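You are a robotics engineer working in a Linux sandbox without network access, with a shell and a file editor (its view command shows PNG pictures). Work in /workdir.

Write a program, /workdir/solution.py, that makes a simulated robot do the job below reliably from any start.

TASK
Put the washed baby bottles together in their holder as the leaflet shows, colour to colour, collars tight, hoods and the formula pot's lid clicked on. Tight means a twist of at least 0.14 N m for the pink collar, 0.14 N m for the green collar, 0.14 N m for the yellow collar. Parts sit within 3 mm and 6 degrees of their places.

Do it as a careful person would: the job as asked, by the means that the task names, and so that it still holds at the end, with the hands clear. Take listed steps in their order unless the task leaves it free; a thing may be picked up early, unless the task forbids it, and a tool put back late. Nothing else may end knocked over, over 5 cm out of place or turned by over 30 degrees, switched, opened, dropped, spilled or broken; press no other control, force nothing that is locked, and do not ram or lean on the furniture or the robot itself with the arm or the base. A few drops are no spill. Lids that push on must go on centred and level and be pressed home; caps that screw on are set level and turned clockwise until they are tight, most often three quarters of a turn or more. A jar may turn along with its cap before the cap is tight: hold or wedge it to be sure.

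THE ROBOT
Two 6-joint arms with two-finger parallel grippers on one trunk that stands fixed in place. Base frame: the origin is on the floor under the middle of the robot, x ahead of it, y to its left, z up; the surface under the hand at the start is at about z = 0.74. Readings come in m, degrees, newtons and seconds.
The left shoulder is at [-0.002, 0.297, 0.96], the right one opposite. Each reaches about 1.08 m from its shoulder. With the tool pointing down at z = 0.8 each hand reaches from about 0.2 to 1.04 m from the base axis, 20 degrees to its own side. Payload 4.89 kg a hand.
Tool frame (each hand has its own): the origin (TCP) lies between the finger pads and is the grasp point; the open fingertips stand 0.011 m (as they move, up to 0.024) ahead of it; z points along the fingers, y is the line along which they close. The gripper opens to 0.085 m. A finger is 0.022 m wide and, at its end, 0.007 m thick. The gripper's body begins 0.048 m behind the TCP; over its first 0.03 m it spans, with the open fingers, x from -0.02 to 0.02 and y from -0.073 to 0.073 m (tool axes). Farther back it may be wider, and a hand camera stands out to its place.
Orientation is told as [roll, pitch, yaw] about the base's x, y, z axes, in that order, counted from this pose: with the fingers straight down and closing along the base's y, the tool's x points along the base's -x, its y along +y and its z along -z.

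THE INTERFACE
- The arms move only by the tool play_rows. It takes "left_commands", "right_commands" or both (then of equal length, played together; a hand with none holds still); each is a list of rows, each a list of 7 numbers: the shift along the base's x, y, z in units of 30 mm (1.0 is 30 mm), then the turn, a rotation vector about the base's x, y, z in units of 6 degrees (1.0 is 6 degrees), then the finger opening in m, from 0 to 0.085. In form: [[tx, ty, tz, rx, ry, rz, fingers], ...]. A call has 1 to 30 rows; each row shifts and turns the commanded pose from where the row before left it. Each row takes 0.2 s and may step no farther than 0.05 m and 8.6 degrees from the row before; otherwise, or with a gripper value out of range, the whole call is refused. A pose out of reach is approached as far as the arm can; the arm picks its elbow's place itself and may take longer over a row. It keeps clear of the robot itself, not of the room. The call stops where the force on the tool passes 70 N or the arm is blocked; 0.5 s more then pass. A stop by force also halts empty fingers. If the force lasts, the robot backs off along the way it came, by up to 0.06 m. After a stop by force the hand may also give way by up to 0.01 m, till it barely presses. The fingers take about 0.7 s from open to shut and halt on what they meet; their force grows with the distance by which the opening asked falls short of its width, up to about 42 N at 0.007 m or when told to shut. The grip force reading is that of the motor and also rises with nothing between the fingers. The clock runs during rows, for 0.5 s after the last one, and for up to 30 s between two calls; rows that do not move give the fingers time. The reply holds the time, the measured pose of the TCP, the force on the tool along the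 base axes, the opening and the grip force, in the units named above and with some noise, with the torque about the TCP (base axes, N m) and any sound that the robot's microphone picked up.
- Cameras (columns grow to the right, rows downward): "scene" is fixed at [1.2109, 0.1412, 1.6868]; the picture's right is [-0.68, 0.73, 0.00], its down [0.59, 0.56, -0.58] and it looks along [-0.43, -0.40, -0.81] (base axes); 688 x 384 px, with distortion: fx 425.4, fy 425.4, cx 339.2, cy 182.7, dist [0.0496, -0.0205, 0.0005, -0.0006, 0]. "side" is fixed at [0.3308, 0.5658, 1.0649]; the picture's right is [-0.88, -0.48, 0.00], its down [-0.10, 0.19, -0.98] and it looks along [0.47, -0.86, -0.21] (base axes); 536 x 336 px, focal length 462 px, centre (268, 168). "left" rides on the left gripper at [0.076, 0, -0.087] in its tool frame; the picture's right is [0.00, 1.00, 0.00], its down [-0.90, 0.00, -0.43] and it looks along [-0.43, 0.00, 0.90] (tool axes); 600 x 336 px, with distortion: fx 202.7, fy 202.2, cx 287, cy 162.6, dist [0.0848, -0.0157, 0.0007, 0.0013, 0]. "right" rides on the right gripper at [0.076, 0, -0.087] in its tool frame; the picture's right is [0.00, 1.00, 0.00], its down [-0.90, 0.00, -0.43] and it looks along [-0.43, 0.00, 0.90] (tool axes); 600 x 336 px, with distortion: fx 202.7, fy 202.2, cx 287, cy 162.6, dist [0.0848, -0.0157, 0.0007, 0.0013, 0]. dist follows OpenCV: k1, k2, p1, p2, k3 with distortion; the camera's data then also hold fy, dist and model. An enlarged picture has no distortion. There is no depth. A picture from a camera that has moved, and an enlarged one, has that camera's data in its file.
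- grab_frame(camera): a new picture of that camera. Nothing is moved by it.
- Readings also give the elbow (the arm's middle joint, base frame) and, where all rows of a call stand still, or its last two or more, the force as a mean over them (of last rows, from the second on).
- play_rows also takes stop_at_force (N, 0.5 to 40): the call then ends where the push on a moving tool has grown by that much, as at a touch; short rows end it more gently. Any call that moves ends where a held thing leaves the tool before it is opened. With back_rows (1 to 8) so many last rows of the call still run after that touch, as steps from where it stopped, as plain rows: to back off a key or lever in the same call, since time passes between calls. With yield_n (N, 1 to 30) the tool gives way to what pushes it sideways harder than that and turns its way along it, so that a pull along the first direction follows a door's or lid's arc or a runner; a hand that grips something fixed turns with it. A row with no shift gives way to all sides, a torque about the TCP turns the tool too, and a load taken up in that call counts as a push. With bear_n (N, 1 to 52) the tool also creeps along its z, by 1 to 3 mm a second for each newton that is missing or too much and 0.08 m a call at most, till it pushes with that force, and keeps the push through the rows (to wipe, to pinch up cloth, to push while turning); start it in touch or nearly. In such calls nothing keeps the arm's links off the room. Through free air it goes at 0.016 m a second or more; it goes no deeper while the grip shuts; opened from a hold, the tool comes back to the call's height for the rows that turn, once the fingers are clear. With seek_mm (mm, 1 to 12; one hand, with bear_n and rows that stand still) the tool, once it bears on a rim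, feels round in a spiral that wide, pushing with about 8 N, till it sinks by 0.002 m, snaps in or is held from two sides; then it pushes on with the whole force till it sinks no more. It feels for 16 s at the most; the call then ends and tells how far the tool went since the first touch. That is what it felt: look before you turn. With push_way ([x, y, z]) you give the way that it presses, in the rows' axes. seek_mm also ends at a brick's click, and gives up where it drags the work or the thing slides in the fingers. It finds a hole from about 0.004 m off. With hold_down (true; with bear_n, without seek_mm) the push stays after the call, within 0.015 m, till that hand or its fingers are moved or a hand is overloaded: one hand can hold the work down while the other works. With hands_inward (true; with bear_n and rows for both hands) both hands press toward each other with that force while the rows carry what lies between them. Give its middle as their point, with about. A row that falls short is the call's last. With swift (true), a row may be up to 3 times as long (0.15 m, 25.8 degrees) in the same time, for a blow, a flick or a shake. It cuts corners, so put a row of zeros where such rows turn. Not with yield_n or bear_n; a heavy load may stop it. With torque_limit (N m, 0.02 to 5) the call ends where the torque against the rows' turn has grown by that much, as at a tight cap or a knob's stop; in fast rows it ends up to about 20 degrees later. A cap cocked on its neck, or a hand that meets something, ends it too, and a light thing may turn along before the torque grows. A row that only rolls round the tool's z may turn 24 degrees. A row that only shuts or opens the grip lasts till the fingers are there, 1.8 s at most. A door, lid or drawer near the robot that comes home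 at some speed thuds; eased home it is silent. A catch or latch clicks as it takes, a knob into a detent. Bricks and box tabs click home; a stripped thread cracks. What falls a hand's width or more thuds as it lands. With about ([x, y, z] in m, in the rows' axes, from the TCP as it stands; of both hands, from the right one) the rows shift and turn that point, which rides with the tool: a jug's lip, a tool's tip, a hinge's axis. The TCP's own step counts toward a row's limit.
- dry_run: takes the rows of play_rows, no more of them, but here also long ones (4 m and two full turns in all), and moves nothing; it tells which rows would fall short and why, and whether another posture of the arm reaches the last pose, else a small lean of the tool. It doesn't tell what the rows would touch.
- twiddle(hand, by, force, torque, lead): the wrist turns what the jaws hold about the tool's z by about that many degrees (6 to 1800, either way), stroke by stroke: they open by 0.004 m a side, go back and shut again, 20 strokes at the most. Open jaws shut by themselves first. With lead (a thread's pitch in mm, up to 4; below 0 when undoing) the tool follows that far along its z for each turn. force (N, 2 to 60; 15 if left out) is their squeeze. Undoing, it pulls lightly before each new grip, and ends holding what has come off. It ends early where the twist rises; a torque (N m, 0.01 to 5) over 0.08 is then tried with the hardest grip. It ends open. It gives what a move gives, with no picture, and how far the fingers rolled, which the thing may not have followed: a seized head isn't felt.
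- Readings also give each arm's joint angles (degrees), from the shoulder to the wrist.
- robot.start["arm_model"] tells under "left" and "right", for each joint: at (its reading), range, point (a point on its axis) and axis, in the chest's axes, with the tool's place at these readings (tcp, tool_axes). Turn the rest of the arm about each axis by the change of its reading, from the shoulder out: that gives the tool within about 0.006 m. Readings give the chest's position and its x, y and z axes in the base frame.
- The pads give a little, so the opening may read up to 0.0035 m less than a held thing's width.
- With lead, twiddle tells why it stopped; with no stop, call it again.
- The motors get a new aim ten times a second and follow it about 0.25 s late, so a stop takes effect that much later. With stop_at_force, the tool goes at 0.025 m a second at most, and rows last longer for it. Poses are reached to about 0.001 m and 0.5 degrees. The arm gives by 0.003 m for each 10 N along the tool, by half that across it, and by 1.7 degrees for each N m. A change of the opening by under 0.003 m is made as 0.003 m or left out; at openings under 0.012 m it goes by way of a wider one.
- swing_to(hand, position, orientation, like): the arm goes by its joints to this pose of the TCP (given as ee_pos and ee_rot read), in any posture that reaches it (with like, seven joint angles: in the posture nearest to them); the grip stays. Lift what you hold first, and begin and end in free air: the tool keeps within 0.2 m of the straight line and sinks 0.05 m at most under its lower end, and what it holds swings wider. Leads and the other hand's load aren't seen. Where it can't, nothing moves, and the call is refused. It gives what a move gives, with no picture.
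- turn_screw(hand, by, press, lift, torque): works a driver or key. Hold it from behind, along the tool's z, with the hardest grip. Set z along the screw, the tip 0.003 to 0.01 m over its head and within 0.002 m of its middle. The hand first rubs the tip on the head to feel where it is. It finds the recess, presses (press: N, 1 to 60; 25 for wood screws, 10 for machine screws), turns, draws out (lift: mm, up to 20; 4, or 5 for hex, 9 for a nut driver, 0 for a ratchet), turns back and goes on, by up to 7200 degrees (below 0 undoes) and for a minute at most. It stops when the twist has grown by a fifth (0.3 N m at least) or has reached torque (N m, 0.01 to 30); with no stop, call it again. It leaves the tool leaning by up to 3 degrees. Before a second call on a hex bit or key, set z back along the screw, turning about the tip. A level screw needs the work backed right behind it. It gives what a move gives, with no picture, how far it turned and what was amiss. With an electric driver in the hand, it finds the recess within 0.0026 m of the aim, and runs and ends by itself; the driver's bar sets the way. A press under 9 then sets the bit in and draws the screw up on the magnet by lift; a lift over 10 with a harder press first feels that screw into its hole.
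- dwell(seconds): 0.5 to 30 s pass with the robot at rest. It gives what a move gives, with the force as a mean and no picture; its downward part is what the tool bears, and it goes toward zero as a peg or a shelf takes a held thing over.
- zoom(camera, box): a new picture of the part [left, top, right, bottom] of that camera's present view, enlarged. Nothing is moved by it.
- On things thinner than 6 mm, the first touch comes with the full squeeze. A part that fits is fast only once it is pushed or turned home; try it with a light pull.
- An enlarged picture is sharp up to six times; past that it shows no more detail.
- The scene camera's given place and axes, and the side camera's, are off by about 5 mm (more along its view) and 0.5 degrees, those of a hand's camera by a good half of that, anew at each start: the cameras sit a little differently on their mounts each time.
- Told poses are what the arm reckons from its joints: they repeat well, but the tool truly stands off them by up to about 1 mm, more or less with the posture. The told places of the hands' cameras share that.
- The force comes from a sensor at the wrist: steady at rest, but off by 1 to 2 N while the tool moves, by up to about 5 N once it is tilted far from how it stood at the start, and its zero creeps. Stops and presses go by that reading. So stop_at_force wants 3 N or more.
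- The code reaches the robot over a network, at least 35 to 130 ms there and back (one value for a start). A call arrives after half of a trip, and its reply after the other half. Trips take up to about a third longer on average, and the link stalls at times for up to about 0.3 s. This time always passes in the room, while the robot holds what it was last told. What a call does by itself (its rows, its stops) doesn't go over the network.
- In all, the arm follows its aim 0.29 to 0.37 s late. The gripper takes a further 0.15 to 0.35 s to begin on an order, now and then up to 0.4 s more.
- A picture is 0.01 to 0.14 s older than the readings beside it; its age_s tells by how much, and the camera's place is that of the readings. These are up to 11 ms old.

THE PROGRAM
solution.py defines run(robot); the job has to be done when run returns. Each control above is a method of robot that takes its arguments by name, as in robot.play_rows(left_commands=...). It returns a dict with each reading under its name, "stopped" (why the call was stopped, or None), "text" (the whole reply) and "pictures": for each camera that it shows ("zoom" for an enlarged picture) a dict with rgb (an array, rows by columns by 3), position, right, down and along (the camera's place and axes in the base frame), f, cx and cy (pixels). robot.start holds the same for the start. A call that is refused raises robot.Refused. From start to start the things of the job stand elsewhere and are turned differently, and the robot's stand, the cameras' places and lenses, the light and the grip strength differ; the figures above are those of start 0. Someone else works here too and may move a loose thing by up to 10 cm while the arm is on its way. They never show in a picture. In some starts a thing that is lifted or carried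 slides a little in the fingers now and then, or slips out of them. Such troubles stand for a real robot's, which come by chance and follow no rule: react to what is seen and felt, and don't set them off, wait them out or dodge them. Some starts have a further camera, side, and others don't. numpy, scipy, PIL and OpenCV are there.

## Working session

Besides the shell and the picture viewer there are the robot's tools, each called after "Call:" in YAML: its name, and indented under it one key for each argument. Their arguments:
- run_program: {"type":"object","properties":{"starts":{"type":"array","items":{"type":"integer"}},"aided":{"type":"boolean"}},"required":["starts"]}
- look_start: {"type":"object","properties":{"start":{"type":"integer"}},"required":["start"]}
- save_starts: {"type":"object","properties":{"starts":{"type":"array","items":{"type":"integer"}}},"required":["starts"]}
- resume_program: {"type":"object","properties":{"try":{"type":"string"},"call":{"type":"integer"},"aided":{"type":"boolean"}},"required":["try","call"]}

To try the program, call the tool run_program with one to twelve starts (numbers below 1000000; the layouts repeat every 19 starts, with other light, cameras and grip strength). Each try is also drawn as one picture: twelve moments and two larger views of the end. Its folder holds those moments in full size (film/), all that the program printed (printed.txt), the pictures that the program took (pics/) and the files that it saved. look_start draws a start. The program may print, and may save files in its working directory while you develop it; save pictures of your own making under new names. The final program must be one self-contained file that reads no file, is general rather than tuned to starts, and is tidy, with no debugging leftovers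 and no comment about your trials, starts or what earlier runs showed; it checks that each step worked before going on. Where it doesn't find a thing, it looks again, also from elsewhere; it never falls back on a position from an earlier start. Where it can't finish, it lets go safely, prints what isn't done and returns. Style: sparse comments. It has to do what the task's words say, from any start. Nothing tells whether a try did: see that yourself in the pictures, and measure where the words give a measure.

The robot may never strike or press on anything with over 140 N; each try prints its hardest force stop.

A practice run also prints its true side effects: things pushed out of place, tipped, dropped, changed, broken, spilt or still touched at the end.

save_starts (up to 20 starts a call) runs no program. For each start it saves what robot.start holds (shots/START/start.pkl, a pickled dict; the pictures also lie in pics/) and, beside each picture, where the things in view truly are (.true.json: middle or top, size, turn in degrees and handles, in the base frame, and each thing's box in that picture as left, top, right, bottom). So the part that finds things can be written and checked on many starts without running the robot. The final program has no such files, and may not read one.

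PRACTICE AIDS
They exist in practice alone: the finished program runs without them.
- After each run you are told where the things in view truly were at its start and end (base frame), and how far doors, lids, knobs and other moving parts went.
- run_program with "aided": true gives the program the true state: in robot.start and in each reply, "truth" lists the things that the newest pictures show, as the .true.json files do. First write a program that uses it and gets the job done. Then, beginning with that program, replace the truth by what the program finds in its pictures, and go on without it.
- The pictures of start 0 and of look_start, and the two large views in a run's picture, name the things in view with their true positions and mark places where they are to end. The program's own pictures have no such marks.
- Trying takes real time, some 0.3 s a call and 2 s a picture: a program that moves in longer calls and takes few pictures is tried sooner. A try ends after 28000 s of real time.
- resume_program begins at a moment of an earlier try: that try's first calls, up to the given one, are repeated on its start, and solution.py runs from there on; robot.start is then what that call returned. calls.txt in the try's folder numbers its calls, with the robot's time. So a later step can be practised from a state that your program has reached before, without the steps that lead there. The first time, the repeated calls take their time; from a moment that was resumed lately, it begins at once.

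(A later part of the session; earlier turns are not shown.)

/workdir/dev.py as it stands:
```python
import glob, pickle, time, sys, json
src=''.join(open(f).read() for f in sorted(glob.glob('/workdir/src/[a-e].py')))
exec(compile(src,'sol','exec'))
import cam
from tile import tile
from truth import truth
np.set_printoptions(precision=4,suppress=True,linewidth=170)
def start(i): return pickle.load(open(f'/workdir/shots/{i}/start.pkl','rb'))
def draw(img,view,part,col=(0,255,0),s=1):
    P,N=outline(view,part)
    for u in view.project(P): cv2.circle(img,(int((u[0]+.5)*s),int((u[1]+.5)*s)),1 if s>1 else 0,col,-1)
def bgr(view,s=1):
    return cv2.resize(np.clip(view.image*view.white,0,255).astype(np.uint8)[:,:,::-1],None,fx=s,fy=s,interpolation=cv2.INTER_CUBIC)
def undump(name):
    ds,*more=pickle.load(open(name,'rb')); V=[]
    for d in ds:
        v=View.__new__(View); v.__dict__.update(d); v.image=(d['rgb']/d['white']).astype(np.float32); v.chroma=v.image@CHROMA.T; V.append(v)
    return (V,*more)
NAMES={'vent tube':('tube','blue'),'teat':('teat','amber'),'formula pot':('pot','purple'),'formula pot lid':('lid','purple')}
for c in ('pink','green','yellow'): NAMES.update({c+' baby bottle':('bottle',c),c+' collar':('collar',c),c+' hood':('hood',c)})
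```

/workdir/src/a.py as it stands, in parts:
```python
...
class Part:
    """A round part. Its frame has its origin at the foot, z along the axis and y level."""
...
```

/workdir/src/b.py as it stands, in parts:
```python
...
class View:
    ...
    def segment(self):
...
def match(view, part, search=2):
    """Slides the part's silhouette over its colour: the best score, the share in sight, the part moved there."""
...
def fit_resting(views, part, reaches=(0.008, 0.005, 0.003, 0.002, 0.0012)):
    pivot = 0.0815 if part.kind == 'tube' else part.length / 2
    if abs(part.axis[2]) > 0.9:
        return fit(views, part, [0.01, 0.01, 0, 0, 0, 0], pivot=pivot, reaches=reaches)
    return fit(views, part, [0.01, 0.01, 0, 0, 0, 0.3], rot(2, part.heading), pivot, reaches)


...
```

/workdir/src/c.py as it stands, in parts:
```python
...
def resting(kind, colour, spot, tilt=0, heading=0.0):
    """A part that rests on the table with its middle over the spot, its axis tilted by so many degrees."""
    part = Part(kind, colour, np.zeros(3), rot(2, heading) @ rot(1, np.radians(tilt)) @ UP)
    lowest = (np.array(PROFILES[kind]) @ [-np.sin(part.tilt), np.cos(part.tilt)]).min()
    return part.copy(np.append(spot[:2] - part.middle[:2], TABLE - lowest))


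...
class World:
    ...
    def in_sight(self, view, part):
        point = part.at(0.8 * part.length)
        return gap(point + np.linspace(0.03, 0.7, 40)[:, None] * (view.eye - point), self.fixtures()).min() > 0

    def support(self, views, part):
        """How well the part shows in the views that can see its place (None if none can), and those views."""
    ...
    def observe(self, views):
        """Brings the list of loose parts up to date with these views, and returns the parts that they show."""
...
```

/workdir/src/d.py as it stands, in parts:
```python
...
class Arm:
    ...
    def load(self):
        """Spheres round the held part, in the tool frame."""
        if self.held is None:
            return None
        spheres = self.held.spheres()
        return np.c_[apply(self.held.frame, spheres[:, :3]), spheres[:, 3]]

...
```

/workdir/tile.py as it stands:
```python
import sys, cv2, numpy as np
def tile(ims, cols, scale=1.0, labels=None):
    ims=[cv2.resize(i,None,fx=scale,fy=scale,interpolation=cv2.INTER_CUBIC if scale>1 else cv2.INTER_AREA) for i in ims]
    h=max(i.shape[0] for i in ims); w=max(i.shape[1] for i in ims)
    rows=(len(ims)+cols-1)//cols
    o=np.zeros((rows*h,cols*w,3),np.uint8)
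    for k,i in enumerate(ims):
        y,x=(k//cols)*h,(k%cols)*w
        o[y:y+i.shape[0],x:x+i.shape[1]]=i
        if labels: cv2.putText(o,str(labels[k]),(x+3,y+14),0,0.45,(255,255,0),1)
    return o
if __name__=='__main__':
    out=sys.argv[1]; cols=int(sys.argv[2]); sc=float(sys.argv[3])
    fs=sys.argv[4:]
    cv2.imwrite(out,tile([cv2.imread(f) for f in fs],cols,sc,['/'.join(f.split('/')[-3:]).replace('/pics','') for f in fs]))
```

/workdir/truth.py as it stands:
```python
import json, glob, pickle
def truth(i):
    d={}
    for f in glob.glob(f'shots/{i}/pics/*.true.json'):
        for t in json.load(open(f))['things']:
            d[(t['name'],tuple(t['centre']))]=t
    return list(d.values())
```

Call:
run_program:
  starts: [1,4,5,6,9,13]
  aided: true

```text
start 1: the program ran to its end; ended at 1162 s after 561 calls; force stops 0; side effects: none; picture: runs/029_start1/film.png
truly, at the start (base frame, m): pink baby bottle middle [0.691, -0.685, 0.795], turned -106.0 degrees; vent tube middle [0.834, -0.02, 0.751], turned -14.0 degrees; teat middle [0.505, -0.269, 0.759], turned -38.0 degrees; green baby bottle middle [0.591, -0.061, 0.795], turned -114.0 degrees; vent tube middle [0.787, 0.044, 0.751], turned -149.0 degrees; teat middle [0.556, -0.472, 0.759], turned 174.0 degrees; yellow baby bottle middle [0.573, -0.302, 0.795], turned 95.0 degrees; vent tube middle [0.782, -0.163, 0.751], turned -44.0 degrees; teat middle [0.53, -0.578, 0.759], turned -161.0 degrees; formula pot middle [0.492, -0.648, 0.771], turned 20.0 degrees; pink collar middle [0.383, -0.076, 0.75], turned 61.0 degrees; pink hood middle [0.782, -0.361, 0.763], turned 69.0 degrees; green collar middle [0.673, -0.585, 0.75], turned -102.0 degrees; green hood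 middle [0.487, -0.416, 0.763], turned -58.0 degrees; yellow collar middle [0.746, -0.492, 0.75], turned -72.0 degrees; yellow hood middle [0.596, 0.053, 0.763], turned 39.0 degrees
truly, at the end (base frame, m): pink baby bottle middle [0.654, -0.185, 0.801], turned -157.0 degrees; vent tube middle [0.653, -0.265, 0.822], turned 84.0 degrees; teat middle [0.654, -0.185, 0.878], turned -126.0 degrees; green baby bottle middle [0.652, -0.265, 0.801], turned 68.0 degrees; vent tube middle [0.653, -0.185, 0.822], turned -5.0 degrees; teat middle [0.65, -0.345, 0.878], turned 104.0 degrees; yellow baby bottle middle [0.651, -0.345, 0.801], turned 23.0 degrees; vent tube middle [0.651, -0.345, 0.822], turned 135.0 degrees; teat middle [0.652, -0.265, 0.878], turned 116.0 degrees; formula pot middle [0.649, -0.424, 0.777], turned 128.0 degrees; pink collar middle [0.654, -0.185, 0.855], turned 160.0 degrees; pink hood middle [0.654, -0.185, 0.88], turned 82.0 degrees; green collar middle [0.652, -0.265, 0.855], turned 15.0 degrees; green hood middle [0.652, -0.265, 0.88], turned -49.0 degrees; yellow collar middle [0.651, -0.345, 0.855], turned 38.0 degrees; yellow hood middle [0.651, -0.345, 0.88], turned 12.0 degrees
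teat for the pink well: the part slipped out of the fingers
teat for the green well: the part is not where it was
not done: []

start 4: the program ran to its end; ended at 1316 s after 680 calls; force stops 0; side effects: none; picture: runs/029_start4/film.png
truly, at the start (base frame, m): pink baby bottle middle [0.706, -0.232, 0.795], turned -171.0 degrees; vent tube middle [0.381, 0.253, 0.751], turned 57.0 degrees; teat middle [0.711, 0.222, 0.759], turned -133.0 degrees; green baby bottle middle [0.631, 0.066, 0.795], turned -26.0 degrees; vent tube middle [0.389, -0.089, 0.751], turned 100.0 degrees; teat middle [0.422, -0.227, 0.759], turned -15.0 degrees; yellow baby bottle middle [0.717, -0.11, 0.795], turned 99.0 degrees; vent tube middle [0.568, 0.212, 0.76], turned -16.0 degrees; teat middle [0.551, -0.517, 0.759], turned -83.0 degrees; formula pot middle [0.803, -0.444, 0.771], turned -165.0 degrees; pink collar middle [0.358, 0.077, 0.75], turned 150.0 degrees; pink hood middle [0.457, -0.447, 0.763], turned 53.0 degrees; green collar middle [0.647, -0.443, 0.75], turned -55.0 degrees; green hood middle [0.5, -0.214, 0.763], turned 156.0 degrees; yellow collar middle [0.549, 0.108, 0.75], turned 79.0 degrees; yellow hood middle [0.453, 0.114, 0.763], turned 58.0 degrees
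truly, at the end (base frame, m): pink baby bottle middle [0.607, -0.035, 0.801], turned 111.0 degrees; vent tube middle [0.605, -0.116, 0.822], turned -13.0 degrees; teat middle [0.605, -0.117, 0.878], turned 160.0 degrees; green baby bottle middle [0.606, -0.116, 0.801], turned -33.0 degrees; vent tube middle [0.607, -0.036, 0.822], turned -7.0 degrees; teat middle [0.607, -0.036, 0.878], turned -112.0 degrees; yellow baby bottle middle [0.604, -0.196, 0.801], turned -17.0 degrees; vent tube middle [0.604, -0.196, 0.822], turned -27.0 degrees; teat middle [0.604, -0.195, 0.878], turned -168.0 degrees; formula pot middle [0.603, -0.276, 0.777], turned 81.0 degrees; pink collar middle [0.607, -0.035, 0.855], turned -37.0 degrees; pink hood middle [0.607, -0.035, 0.88], turned 97.0 degrees; green collar middle [0.606, -0.116, 0.855], turned 161.0 degrees; green hood middle [0.606, -0.116, 0.88], turned 177.0 degrees; yellow collar middle [0.604, -0.196, 0.855], turned -20.0 degrees; yellow hood middle [0.604, -0.196, 0.88], turned 30.0 degrees
teat for the pink well: the part slipped out of the fingers
teat for the pink well: the part slipped out of the fingers
teat for the yellow well: the part slipped out of the fingers
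teat for the yellow well: the part slipped out of the fingers
teat for the yellow well: the part slipped out of the fingers
hood for the pink well: the right arm did not get there: None
not done: []

start 5: the program ran to its end; ended at 1225 s after 609 calls; force stops 0; side effects: none; picture: runs/029_start5/film.png
truly, at the start (base frame, m): pink baby bottle middle [0.756, -0.204, 0.795], turned 180.0 degrees; vent tube middle [0.514, 0.239, 0.751], turned -20.0 degrees; teat middle [0.535, -0.3, 0.759], turned -163.0 degrees; green baby bottle middle [0.561, 0.08, 0.795], turned -20.0 degrees; vent tube middle [0.586, 0.202, 0.751], turned -36.0 degrees; teat middle [0.384, -0.018, 0.759], turned 154.0 degrees; yellow baby bottle middle [0.756, -0.091, 0.795], turned -134.0 degrees; vent tube middle [0.531, -0.011, 0.751], turned 15.0 degrees; teat middle [0.542, -0.225, 0.759], turned -3.0 degrees; formula pot middle [0.725, -0.473, 0.771], turned -162.0 degrees; pink collar middle [0.429, 0.163, 0.75], turned 55.0 degrees; pink hood middle [0.622, -0.512, 0.763], turned -3.0 degrees; green collar middle [0.594, -0.409, 0.75], turned -123.0 degrees; green hood middle [0.441, -0.164, 0.763], turned 38.0 degrees; yellow collar middle [0.71, -0.366, 0.75], turned 103.0 degrees; yellow hood middle [0.672, 0.155, 0.763], turned 155.0 degrees
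truly, at the end (base frame, m): pink baby bottle middle [0.658, -0.038, 0.801], turned 65.0 degrees; vent tube middle [0.658, -0.118, 0.822], turned -129.0 degrees; teat middle [0.658, -0.199, 0.878], turned 89.0 degrees; green baby bottle middle [0.658, -0.119, 0.801], turned -134.0 degrees; vent tube middle [0.658, -0.037, 0.822], turned -126.0 degrees; teat middle [0.658, -0.037, 0.878], turned 13.0 degrees; yellow baby bottle middle [0.658, -0.199, 0.801], turned 93.0 degrees; vent tube middle [0.658, -0.199, 0.822], turned -42.0 degrees; teat middle [0.658, -0.118, 0.878], turned -96.0 degrees; formula pot middle [0.658, -0.279, 0.777], turned -102.0 degrees; pink collar middle [0.658, -0.038, 0.855], turned 125.0 degrees; pink hood middle [0.658, -0.038, 0.88], turned 43.0 degrees; green collar middle [0.658, -0.119, 0.855], turned -180.0 degrees; green hood middle [0.658, -0.119, 0.88], turned 42.0 degrees; yellow collar middle [0.658, -0.199, 0.855], turned 12.0 degrees; yellow hood middle [0.658, -0.199, 0.88], turned 128.0 degrees
teat for the green well: the part did not stay in its place
not done: []

start 6: the program ran to its end; ended at 1246 s after 590 calls; force stops 0; side effects: none; picture: runs/029_start6/film.png
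truly, at the start (base frame, m): pink baby bottle middle [0.747, -0.288, 0.795], turned 14.0 degrees; vent tube middle [0.517, -0.104, 0.751], turned 127.0 degrees; teat middle [0.373, 0.106, 0.759], turned -17.0 degrees; green baby bottle middle [0.654, 0.05, 0.795], turned -112.0 degrees; vent tube middle [0.546, 0.019, 0.751], turned 141.0 degrees; teat middle [0.49, -0.33, 0.759], turned 65.0 degrees; yellow baby bottle middle [0.787, -0.092, 0.795], turned 116.0 degrees; vent tube middle [0.47, 0.052, 0.751], turned -4.0 degrees; teat middle [0.479, -0.403, 0.759], turned -41.0 degrees; formula pot middle [0.661, -0.57, 0.771], turned -155.0 degrees; pink collar middle [0.599, 0.132, 0.75], turned -22.0 degrees; pink hood middle [0.591, -0.438, 0.763], turned -174.0 degrees; green collar middle [0.75, -0.557, 0.75], turned 108.0 degrees; green hood middle [0.557, -0.194, 0.763], turned 131.0 degrees; yellow collar middle [0.758, -0.215, 0.75], turned -10.0 degrees; yellow hood middle [0.416, -0.07, 0.763], turned -52.0 degrees
truly, at the end (base frame, m): pink baby bottle middle [0.656, -0.089, 0.801], turned -67.0 degrees; vent tube middle [0.655, -0.25, 0.822], turned 142.0 degrees; teat middle [0.655, -0.168, 0.878], turned -175.0 degrees; green baby bottle middle [0.655, -0.169, 0.801], turned 110.0 degrees; vent tube middle [0.657, -0.089, 0.822], turned 10.0 degrees; teat middle [0.657, -0.089, 0.878], turned -3.0 degrees; yellow baby bottle middle [0.656, -0.249, 0.801], turned 22.0 degrees; vent tube middle [0.655, -0.168, 0.822], turned -106.0 degrees; teat middle [0.655, -0.249, 0.878], turned -101.0 degrees; formula pot middle [0.654, -0.328, 0.777], turned -105.0 degrees; pink collar middle [0.656, -0.089, 0.855], turned 130.0 degrees; pink hood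 middle [0.656, -0.089, 0.88], turned -135.0 degrees; green collar middle [0.655, -0.169, 0.855], turned 59.0 degrees; green hood middle [0.655, -0.169, 0.88], turned 146.0 degrees; yellow collar middle [0.656, -0.249, 0.855], turned 18.0 degrees; yellow hood middle [0.656, -0.249, 0.88], turned -65.0 degrees
teat for the pink well: the part is not where it was
not done: []

start 9: the program ran to its end; ended at 1332 s after 644 calls; force stops 0; side effects: none; picture: runs/029_start9/film.png
truly, at the start (base frame, m): pink baby bottle middle [0.812, -0.505, 0.795], turned 60.0 degrees; vent tube middle [0.475, 0.0, 0.751], turned -156.0 degrees; teat middle [0.501, -0.158, 0.759], turned 99.0 degrees; green baby bottle middle [0.623, 0.175, 0.795], turned -14.0 degrees; vent tube middle [0.537, 0.087, 0.751], turned -1.0 degrees; teat middle [0.578, -0.071, 0.759], turned -166.0 degrees; yellow baby bottle middle [0.763, -0.135, 0.795], turned -122.0 degrees; vent tube middle [0.778, -0.046, 0.751], turned -81.0 degrees; teat middle [0.574, -0.416, 0.759], turned -113.0 degrees; formula pot middle [0.673, -0.374, 0.771], turned 105.0 degrees; pink collar middle [0.42, -0.121, 0.75], turned 107.0 degrees; pink hood middle [0.434, -0.467, 0.763], turned -47.0 degrees; green collar middle [0.504, -0.312, 0.75], turned 109.0 degrees; green hood middle [0.46, -0.222, 0.763], turned -104.0 degrees; yellow collar middle [0.562, -0.234, 0.75], turned 32.0 degrees; yellow hood middle [0.374, 0.154, 0.763], turned -57.0 degrees
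truly, at the end (base frame, m): pink baby bottle middle [0.657, -0.035, 0.801], turned -68.0 degrees; vent tube middle [0.654, -0.115, 0.822], turned 20.0 degrees; teat middle [0.657, -0.035, 0.878], turned -62.0 degrees; green baby bottle middle [0.654, -0.115, 0.801], turned 177.0 degrees; vent tube middle [0.656, -0.035, 0.822], turned -148.0 degrees; teat middle [0.654, -0.114, 0.878], turned 39.0 degrees; yellow baby bottle middle [0.65, -0.194, 0.801], turned 105.0 degrees; vent tube middle [0.651, -0.194, 0.822], turned 79.0 degrees; teat middle [0.651, -0.194, 0.878], turned 144.0 degrees; formula pot middle [0.517, -0.164, 0.771], turned 116.0 degrees; pink collar middle [0.657, -0.035, 0.855], turned 59.0 degrees; pink hood middle [0.657, -0.035, 0.88], turned 4.0 degrees; green collar middle [0.654, -0.115, 0.855], turned 34.0 degrees; green hood middle [0.654, -0.115, 0.88], turned -98.0 degrees; yellow collar middle [0.65, -0.194, 0.855], turned -142.0 degrees; yellow hood middle [0.65, -0.194, 0.88], turned -92.0 degrees
collar for the pink well: the part does not go into its place
lid for the purple well: the part does not go into its place
lid for the purple well: the part is not where it was
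lid for the purple well: there is no way to take the part
lid for the purple well: there is no way to take the part
lid for the purple well: there is no way to take the part
not done: [('lid', 'purple')]

start 13: the program ran to its end; ended at 1295 s after 653 calls; force stops 0; side effects: none; picture: runs/029_start13/film.png
truly, at the start (base frame, m): pink baby bottle middle [0.665, -0.226, 0.795], turned 89.0 degrees; vent tube middle [0.854, -0.132, 0.751], turned 51.0 degrees; teat middle [0.628, 0.083, 0.759], turned 164.0 degrees; green baby bottle middle [0.447, 0.122, 0.795], turned 100.0 degrees; vent tube middle [0.652, -0.024, 0.751], turned 173.0 degrees; teat middle [0.542, -0.487, 0.759], turned 151.0 degrees; yellow baby bottle middle [0.869, -0.236, 0.795], turned 175.0 degrees; vent tube middle [0.751, 0.161, 0.751], turned 34.0 degrees; teat middle [0.54, -0.42, 0.759], turned 67.0 degrees; formula pot middle [0.984, -0.464, 0.771], turned -109.0 degrees; pink collar middle [0.575, 0.157, 0.75], turned -172.0 degrees; pink hood middle [0.557, -0.227, 0.763], turned 104.0 degrees; green collar middle [0.705, -0.396, 0.75], turned 142.0 degrees; green hood middle [0.669, -0.107, 0.763], turned -158.0 degrees; yellow collar middle [0.862, -0.366, 0.75], turned 128.0 degrees; yellow hood middle [0.656, 0.215, 0.763], turned 0.0 degrees
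truly, at the end (base frame, m): pink baby bottle middle [0.756, -0.036, 0.801], turned -29.0 degrees; vent tube middle [0.753, -0.197, 0.822], turned 103.0 degrees; teat middle [0.757, -0.036, 0.878], turned 27.0 degrees; green baby bottle middle [0.755, -0.117, 0.801], turned -107.0 degrees; vent tube middle [0.757, -0.036, 0.822], turned 20.0 degrees; teat middle [0.753, -0.197, 0.878], turned 51.0 degrees; yellow baby bottle middle [0.753, -0.197, 0.801], turned 58.0 degrees; vent tube middle [0.755, -0.116, 0.822], turned -53.0 degrees; teat middle [0.755, -0.116, 0.878], turned -48.0 degrees; formula pot middle [0.754, -0.276, 0.777], turned -77.0 degrees; pink collar middle [0.756, -0.036, 0.855], turned -1.0 degrees; pink hood middle [0.756, -0.036, 0.88], turned 112.0 degrees; green collar middle [0.755, -0.117, 0.855], turned 64.0 degrees; green hood middle [0.755, -0.117, 0.88], turned -143.0 degrees; yellow collar middle [0.753, -0.197, 0.855], turned -109.0 degrees; yellow hood middle [0.656, 0.215, 0.763], turned 0.0 degrees
teat for the pink well: the part slipped out of the fingers
teat for the yellow well: the part slipped out of the fingers
hood for the yellow well: the part is not where it was
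hood for the yellow well: the part is not where it was
hood for the yellow well: the part is not where it was
hood for the yellow well: the part is not where it was
hood for the yellow well: the part is not where it was
not done: [('hood', 'yellow')]
```

```bash
cd /workdir; cat > st.py <<'E'
import re,sys,glob,collections,numpy as np
D=collections.defaultdict(list)
for f in sorted(sum((glob.glob(f'runs/{r}*/log.txt') for r in sys.argv[1:]),[])):
    kind=None; tag=f.split('/')[1].split('start')[1]
    for l in open(f):
        w=l.split()
        if w[1]=='take': kind=w[3]
        if w[1] in('lowered','seek','pressed','flange','tap','width'): D[w[1],kind].append(1000*float(w[2]))
        if w[1]=='confirm': D['confirm',w[2]].append(100*float(w[3]))
        if w[1:3]==['in','hand']: D['inhand',kind].append(100*float(w[3]))
        if w[1]=='track' and kind!='tube': D['track',''].append(100*float(w[2]))
        if w[1]=='stroke': D['stroke',w[2]].append(1000*float(w[3]))
        if w[1]=='twists': t=[float(x) for x in re.findall(r'-?\d+\.?\d*',l.split('twists')[1])]; D['twist n',''].append(len(t)); D['twist3',''].append(100*sorted(t)[-3])
        m=re.search(r'prior err (\[.*?\]) tilt (\d+)/(\d+) fit err (\[.*?\]) tilt (\d+)',l)
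        if m and (max(map(abs,eval(m[1])+eval(m[4])))>2.6 or abs(int(m[2])-int(m[3]))>4): print(tag,w[0],kind,w[3][:4],m[0])
for k in sorted(D): print(*k,len(D[k]),np.round(np.percentile(D[k],[0,10,50,90,100]),1))
E
python st.py 029
```

```text
1 266/v45 teat 0.33 prior err [-0.4, 0.3, -0.4] tilt 0/5 fit err [-0.3, 0.5, 0.2] tilt 0
13 211/v34 teat 0.31 prior err [1.6, -2.2, -0.1] tilt 0/2 fit err [1.6, -2.4, -3.2] tilt 0
4 100/v20 tube 0.71 prior err [1.1, 0.7, -0.1] tilt 0/2 fit err [2.2, -2.2, -3.4] tilt 1
4 566/v69 hood 0.47 prior err [2.0, 0.7, -6.2] tilt 0/1 fit err [1.9, 0.7, -1.2] tilt 0
5 174/v31 teat 0 prior err [0.7, -81.0, 68.0] tilt 0/0 fit err [0.7, -81.0, 68.0] tilt 0
5 530/v57 hood 0.52 prior err [0.4, -1.5, -3.0] tilt 0/0 fit err [0.3, -1.3, 0.3] tilt 0
confirm collar 18 [37.8 41.7 52.1 57.1 58. ]
confirm teat 33 [ 0.  47.8 84.  91.5 96.6]
confirm tube 60 [ 51.1  62.1  76.9  98.9 100. ]
flange teat 19 [-2.5 -1.8 -1.3 -0.4  0.3]
inhand bottle 20 [51.5 68.6 79.6 87.5 96.1]
inhand collar 21 [ 45.2  49.3  63.2  88.9 100. ]
inhand hood 20 [30.  42.2 54.4 77.  84.5]
inhand lid 10 [15.2 38.6 75.7 90.7 99. ]
inhand pot 9 [ 37.6  45.1  70.2  97.4 100. ]
inhand teat 21 [ 0.  29.4 37.  54.9 71.2]
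inhand tube 23 [63.5 75.8 82.3 91.7 92.5]
lowered bottle 18 [-1.2 -0.6 -0.1  0.3 21.8]
lowered collar 19 [ 3.6  4.2 11.9 16.7 17.4]
lowered hood 18 [1.3 1.5 5.5 7.3 8.3]
lowered lid 6 [-0.3  0.3  2.9  6.   6.4]
lowered pot 6 [-0.8 -0.8 -0.6 10.3 20.2]
lowered teat 19 [-1.7  5.9  6.9  8.2  8.8]
lowered tube 18 [4.  4.8 7.  8.6 9.6]
pressed hood 18 [-10.9 -10.3  -1.2   0.4   4.8]
pressed lid 6 [-14.4 -14.3 -10.5  -4.   -3.2]
seek bottle 1 [-0.4 -0.4 -0.4 -0.4 -0.4]
seek collar 19 [ 1.3  2.3  4.2  6.7 12.2]
seek hood 18 [-2.7  1.   1.5  2.4  7.1]
seek lid 6 [-1.8 -1.3 -0.2  1.1  1.2]
seek pot 1 [-1.6 -1.6 -1.6 -1.6 -1.6]
stroke 1.018e-13 1 [3.7 3.7 3.7 3.7 3.7]
stroke 127.5 4 [1.4 1.7 3.  4.3 4.7]
stroke 135 12 [1.2 1.3 3.2 4.7 5.1]
stroke 142.5 16 [0.  0.8 2.2 4.6 5.8]
stroke 150 4 [0.7 1.  2.3 3.3 3.5]
stroke 270 8 [3.8 4.  4.2 4.8 4.9]
stroke 277.5 1 [4.4 4.4 4.4 4.4 4.4]
stroke 30 4 [2.7 2.8 3.7 5.3 5.7]
stroke 322.5 1 [2.6 2.6 2.6 2.6 2.6]
stroke 330 8 [2.4 2.5 2.8 3.  3. ]
stroke 60 3 [4.  4.2 5.  5.5 5.6]
stroke 90 1 [5.1 5.1 5.1 5.1 5.1]
tap tube 18 [-0.9 -0.8 -0.5  0.9  1. ]
track  145 [66.4 92.9 99.3 99.8 99.8]
twist n  18 [ 7.   8.  12.5 17.2 20. ]
twist3  18 [19. 22. 25. 29. 30.]
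width bottle 20 [49.  49.3 49.7 50.1 50.2]
width collar 20 [46.4 46.5 47.2 48.  48. ]
width hood 19 [47.1 47.1 47.9 48.  48. ]
width lid 9 [55.1 55.2 55.3 55.7 55.7]
width pot 9 [49.  49.2 49.6 50.  50.1]
width teat 22 [21.6 22.4 23.5 23.7 24. ]
width tube 23 [ 7.6 31.1 31.9 32.3 32.3]
```

```bash
cd /workdir; for s in 1 4 13; do grep -B4 "slipped" runs/029_start$s/log.txt | grep -v "^--\|TROUBLE"| cut -c1-130 | head -12; done; echo; grep -B7 -A1 "did not get there" runs/029_start4/log.txt | cut -c1-170;  echo; grep -B7 -A6 "did not stay" runs/029_start5/log.txt | cut -c1-170; echo;  grep -B5 "does not go" runs/029_start9/log.txt | cut -c1-170
```

```text
189/v30   track 0.9962 [0.049 0.848]
189/v30   confirm tube 0.6038 [0.116 1.1] err [0.9, 0.0, 0.5] tilt 0/0
191/v31 take right teat amber [0.506 -0.269 0.759] 0.9226 err [1.0, -0.5, 0.0] tilt 0/0 open 0.053 slant 0 True
197/v31    ! stopped in row 1 (right hand): the held thing left the tool; the commanded pose is now the measured one
137/v24   track 0.9965 [0.825 -0.198]
137/v24   confirm tube 0.6471 [0.055 -0.147] err [0.7, 1.1, 0.5] tilt 0/0
139/v25 take right teat amber [0.423 -0.226 0.759] 0.8971 err [0.7, 1.2, 0.0] tilt 0/0 open 0.053 slant 0 True
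145/v25    ! stopped in row 1 (right hand): the held thing left the tool; the commanded pose is now the measured one
151/v27   confirm tube 1 [-0.401 -1.39] err [1.3, 1.4, 0.5] tilt 0/0
151/v27   confirm tube 0.7222 [0.170 0.796] err [0.6, 2.2, 0.5] tilt 0/0
153/v28 take right teat amber [0.423 -0.225 0.759] 0.881 err [0.7, 0.7, 0.0] tilt 0/0 open 0.053 slant 0 True
159/v28    ! stopped in row 1 (right hand): the held thing left the tool; the commanded pose is now the measured one
209/v37   track 0.9927 [-0.061 -0.080]
209/v37   confirm teat 0.8444 [0.009 1.26] err [1.1, 0.8, 0.0] tilt 0/0
211/v38 take right teat amber [0.552 -0.515 0.759] 0.7703 err [1.1, 1.8, -0.0] tilt 0/0 open 0.053 slant -30 False
217/v38    ! stopped in row 1 (right hand): the held thing left the tool; the commanded pose is now the measured one
164/v26   track 0.9962 [-0.406 -1.66]
164/v26   confirm tube 0.6078 [-1.05 0.162] err [-0.2, -1.8, 0.5] tilt 0/0
166/v27 take right teat amber [0.628 0.082 0.759] 0.9441 err [-0.4, -0.8, 0.0] tilt 0/0 open 0.053 slant 0 True
172/v27    ! stopped in row 1 (right hand): the held thing left the tool; the commanded pose is now the measured one
227/v37   in hand 0.4394 [0.122 -0.103 0.160] prior err [0.8, 0.1, -0.7] tilt 0/1 fit err [0.9, -0.0, -0.6] tilt 0/1
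229/v37   set down [0.540 -0.100 0.759] -0.0006625
233/v38 take right teat amber [0.540 -0.100 0.759] 0.9012 err [0.5, -0.3, 0.0] tilt 0/0 open 0.053 slant 0 True
239/v38    ! stopped in row 1 (right hand): the held thing left the tool; the commanded pose is now the measured one

529/v63 take right hood pink [0.458 -0.446 0.763] 0.8862 err [0.6, 1.4, -0.0] tilt 0/0 open 0.068 slant -10 True
534/v63   width 0.0472 30.9
537/v64   track 0.9916 [-1.79 0.798]
537/v64   in hand 0.4778 [0.212 -0.038 -0.085] prior err [-0.4, 0.8, -0.4] tilt 0/0 fit err [-0.2, 0.8, -0.5] tilt 0/0
541/v64   lowered 0.007188 [0.100 1 1.3]
542/v64   seek 0.007088 [0.160 0.321] 
543/v64   pressed 0.004788 
544/v64 TROUBLE hood pink the right arm did not get there: None
547/v65   in hand 0.5543 [0.569 -0.202 0.081] prior err [-0.6, -0.2, -1.3] tilt 0/2 fit err [-0.0, -0.4, -1.2] tilt 0/2

174/v31   track 0.9964 [0.492 -0.185]
174/v31   confirm tube 0.9167 [-0.933 0.041] err [-1.2, -0.9, 0.5] tilt 0/0
174/v31   in hand 0 [0.000 0.000 0.000] prior err [0.7, -81.0, 68.0] tilt 0/0 fit err [0.7, -81.0, 68.0] tilt 0/0
176/v31   lowered -0.001709 [0.000 0.100 0.100]
178/v31   flange -0.002509 [-0.200 -0.100 -0.300]
181/v32   track 0.9964 [-0.084 -0.186]
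181/v32   confirm teat 0 [0.000 0.000] err [-0.2, -81.1, 0.0] tilt 0/0
181/v32 TROUBLE teat green the part did not stay in its place
187/v34   track 0.9984 [0.215 0.274]
187/v34   confirm teat 0.8727 [-0.256 0.521] err [0.8, -0.4, 0.0] tilt 0/0
187/v34   confirm teat 0 [0.000 0.000] err [-0.0, -80.8, 0.0] tilt 0/0
187/v34   confirm tube 0.989 [0.070 -0.972] err [-1.0, -1.8, 0.5] tilt 0/0
187/v34   confirm tube 0.6222 [0.240 1.2] err [-0.6, 0.5, 0.5] tilt 0/0
189/v35 take right teat amber [0.543 -0.226 0.759] 0.895 err [0.5, -0.8, 0.0] tilt 0/0 open 0.053 slant 0 True

245/v38   width 0.048 29.2
249/v39   track 0.9951 [-0.994 -0.171]
249/v39   in hand 0.8056 [-0.415 0.383 1.67] prior err [1.5, -0.5, -0.4] tilt 0/0 fit err [1.1, -0.1, 1.2] tilt 0/0
254/v39   lowered 0.01743 [0.500 0.200 1.1]
255/v39   seek 0.01223 [2.57 -1.22]  it sank and bears again, or i
256/v39 TROUBLE collar pink the part does not go into its place
--
598/v63   in hand 0.6923 [-0.358 -0.209 -0.176] prior T? fit T?
603/v63    ! stopped in row 18 (right hand): the force on the tool changed by as much as was asked; the commanded pose now lies on the row's line, as far along as the too
603/v63   lowered -0.0003037 [0.100 -0.900 0.000]
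604/v63   seek -0.0006037 [-4.23 2.83] 
605/v63   pressed -0.0118 
606/v63 TROUBLE lid purple the part does not go into its place
```

```bash
cd /workdir; grep "take\|track\|seek\|twists" runs/029_start1/log.txt | tail -32 | cut -c1-110 | sed 's/ it sank.*//'; grep -A3 "^56[0-9]/" runs/029_start4/log.txt | cut -c1-150 | head -9;  grep "take right hood yellow\|hood yellow" runs/029_start13/log.txt | head -3; grep "not where" runs/029_start{1,6}/log.txt; grep -n "v3[01] " runs/029_start5/log.txt | cut -c1-140 | head -3
```

```text
257/v44 take right teat amber [0.482 -0.500 0.759] 0.8917 err [1.2, -0.6, 0.0] tilt 0/0 open 0.053 slant 0 Tru
266/v45   track 0.9955 [0.187 0.080]
276/v46   track 0.9956 [0.039 -0.157]
278/v47 take right collar pink [0.384 -0.076 0.750] 0.8549 err [0.9, -0.5, 0.0] tilt 0/0 open 0.068 slant 0 Tr
287/v48   track 0.9946 [-0.537 -0.044]
293/v48   seek 0.004161 [0.395 -2.18] 
333/v48   twists [0.130 0.080 0.090 0.240 0.260 0.150 0.070 0.280]
338/v49   track 0.9934 [-1.79 0.129]
340/v50 take right collar green [0.675 -0.584 0.750] 0.8501 err [1.7, 0.6, -0.0] tilt 0/0 open 0.068 slant -5 
349/v51   track 0.9966 [0.507 0.340]
355/v51   seek 0.004345 [0.252 -0.797] 
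395/v51   twists [0.130 0.140 0.160 0.190 0.140 0.070 0.230 0.240 0.130 0.130 0.380]
400/v52   track 0.9441 [0.347 0.041]
402/v53 take right collar yellow [0.747 -0.492 0.750] 0.8936 err [0.8, -0.1, 0.0] tilt 0/0 open 0.068 slant 0 
411/v54   track 0.996 [0.519 -0.002]
417/v54   seek 0.003414 [-0.334 -0.773] 
457/v54   twists [0.180 0.160 0.180 0.250 0.110 0.050 0.250 0.330]
462/v55   track 0.9951 [-1.39 0.360]
464/v56 take right hood pink [0.783 -0.362 0.763] 0.8959 err [0.7, -0.8, 0.0] tilt 0/0 open 0.068 slant 0 True
470/v57   track 0.9825 [-1.12 0.276]
476/v57   seek 0.001976 [-0.101 -0.206] 
482/v58 take right hood green [0.488 -0.416 0.763] 0.8424 err [0.8, -0.1, -0.0] tilt 0/0 open 0.068 slant 0 Tr
490/v59   track 0.9956 [0.201 -0.012]
496/v59   seek 0.001498 [-0.381 -0.529] 
502/v60 take right hood yellow [0.597 0.052 0.763] 0.8099 err [1.2, -0.6, 0.0] tilt 0/0 open 0.068 slant 0 Tru
511/v61   track 0.9959 [0.549 0.059]
517/v61   seek 0.00195 [-1.53 -0.627] 
523/v62 take right pot purple [0.492 -0.648 0.771] 0.8497 err [0.2, -0.2, -0.0] tilt 0/0 open 0.07 slant 10 Tr
532/v63   track 0.8462 [0.336 0.120]
541/v64 take right lid purple [0.836 -0.573 0.746] 0.8899 T? open 0.074 slant -5 True
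550/v65   track 0.9934 [0.199 -0.129]
556/v65   seek 0.0002661 [-6.21 -0.212] 
563/v68   width 0.0472 30.5
566/v69   track 0.9709 [-1.13 -0.149]
566/v69   in hand 0.4706 [-0.088 -0.047 5.09] prior err [2.0, 0.7, -6.2] tilt 0/1 fit err [1.9, 0.7, -1.2] tilt 0/1
571/v69   lowered 0.005347 [-0.700 -0.500 1.2]
572/v69   seek 0.0009473 [-0.071 1.22] 
573/v69    ! None heard: snap
528/v57 TROUBLE hood yellow the part is not where it was
540/v62 TROUBLE hood yellow the part is not where it was
552/v67 TROUBLE hood yellow the part is not where it was
runs/029_start1/log.txt:226/v37 TROUBLE teat green the part is not where it was
runs/029_start6/log.txt:163/v27 TROUBLE teat pink the part is not where it was
50:165/v30 take right teat amber [0.535 -0.301 0.759] 0.914 err [-0.1, -0.9, -0.0] tilt 0/0 open 0.053 slant 0 True
51:171/v30   width 0.0229 0
52:174/v31   track 0.9964 [0.492 -0.185]
```

```bash
cd /workdir; cat > t27.py <<'E'
from dev import *
ims=[]
run,kind,col,x,y=sys.argv[1:6]
for k in sys.argv[6:]:
    V,T,held,tr=undump(f'runs/{run}/v{k}.pkl'); v=V[0]; v.segment()
    p=resting(kind,col,np.array([float(x),float(y),0]))
    print(k,match(v,p)[:2],fit_resting([v],p)[1],fit_resting([v],p)[0].middle)
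    a=bgr(v,2); draw(a,v,p,(0,255,0),2); m=cv2.resize(v.masks[col]*255,None,fx=2,fy=2,interpolation=0)
    ims+= [a[:500,374:774], np.dstack([m]*3)[:500,374:774]]
cv2.imwrite('v/a.png',tile(ims,6,0.66))
E
python t27.py 029_start13 hood yellow 0.656 0.215 57 62; grep -B3 "not where" runs/029_start{1,6}/log.txt | cut -c1-150
```

```text
57 (np.float32(0.7136977), 1.0) 0.8120805369127517 [0.6569 0.2147 0.763 ]
62 (np.float32(0.69676113), 1.0) 0.7919463087248322 [0.6569 0.2145 0.763 ]
runs/029_start1/log.txt-221/v35   flange -0.001109 [-0.100 -0.200 0.800]
runs/029_start1/log.txt-224/v36   track 0.9785 [-0.279 -0.219]
runs/029_start1/log.txt-224/v36   confirm teat 0.9149 [0.144 1.14] err [1.1, 0.2, 0.0] tilt 0/0
runs/029_start1/log.txt:226/v37 TROUBLE teat green the part is not where it was
--
runs/029_start6/log.txt-159/v25   tap -0.0001364
runs/029_start6/log.txt-161/v26   track 0.9964 [-0.111 -0.183]
runs/029_start6/log.txt-161/v26   confirm tube 0.6346 [-0.262 -0.316] err [-0.2, -1.2, 0.5] tilt 0/0
runs/029_start6/log.txt:163/v27 TROUBLE teat pink the part is not where it was
```

View /workdir/v/a.png

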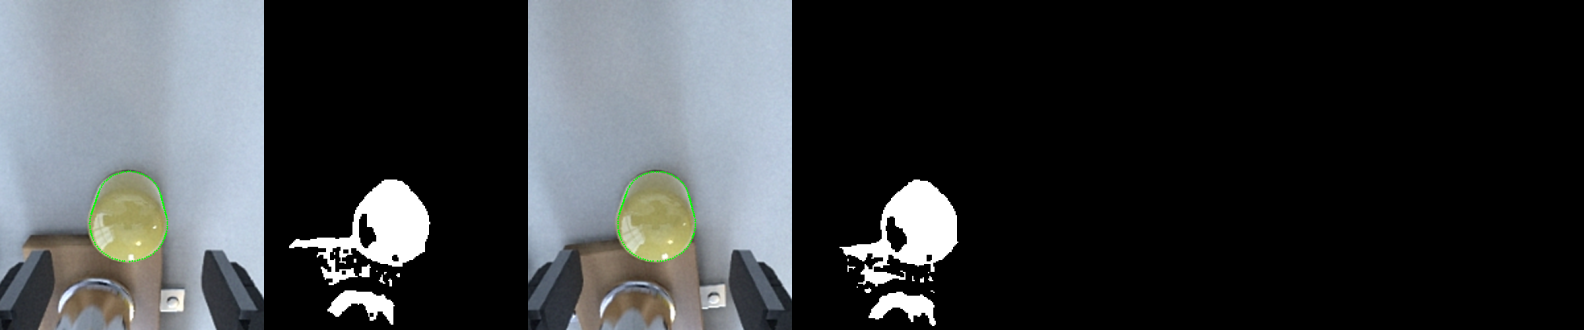

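```bash
cd /workdir; cat > t29.py <<'E'
from dev import *
def state(run,c):
    S=sorted(int(f.split('/s')[-1][:-4]) for f in glob.glob(f'runs/{run}/s[0-9]*.pkl'))
    d=pickle.load(open(f'runs/{run}/s{max(s for s in S if s<=c)}.pkl','rb'))
    w=World(d['holder']); w.room,w.rack,w.furniture=d['room'],d['rack'],d['furniture']; w.loose=[Part(*p) for p in d['loose']]; w.fitted={k:Part(*p) for k,p in d['fitted'].items()}
    return w
if __name__=='__main__':
    w=state(sys.argv[1],int(sys.argv[2])); print([(p.kind,p.colour,p.middle.round(3)) for p in w.loose])
    V,T,held,tr=undump(f'runs/{sys.argv[1]}/v{sys.argv[3]}.pkl')
    print([(p.kind,p.colour,p.middle.round(3),round(float(p.certainty),2)) for p in w.observe(V)])
    print([(p.kind,p.colour,w.support(V,p)[0],match(V[0],p)[:2],w.in_sight(V[0],p)) for p in w.loose], w.room[:2,3])
E
python t29.py 029_start13 527 57
```

```text
[('lid', 'purple', array([ 0.684, -0.496,  0.746])), ('pot', 'purple', array([ 0.988, -0.467,  0.771])), ('hood', 'yellow', array([0.657, 0.214, 0.763]))]
[]
[('lid', 'purple', None, (0.0, 0.0), np.True_), ('pot', 'purple', None, (0.0, 0.0), np.True_), ('hood', 'yellow', None, (np.float32(0.69142854), 0.453125), np.True_)] [ 0.7575 -0.1559]
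```

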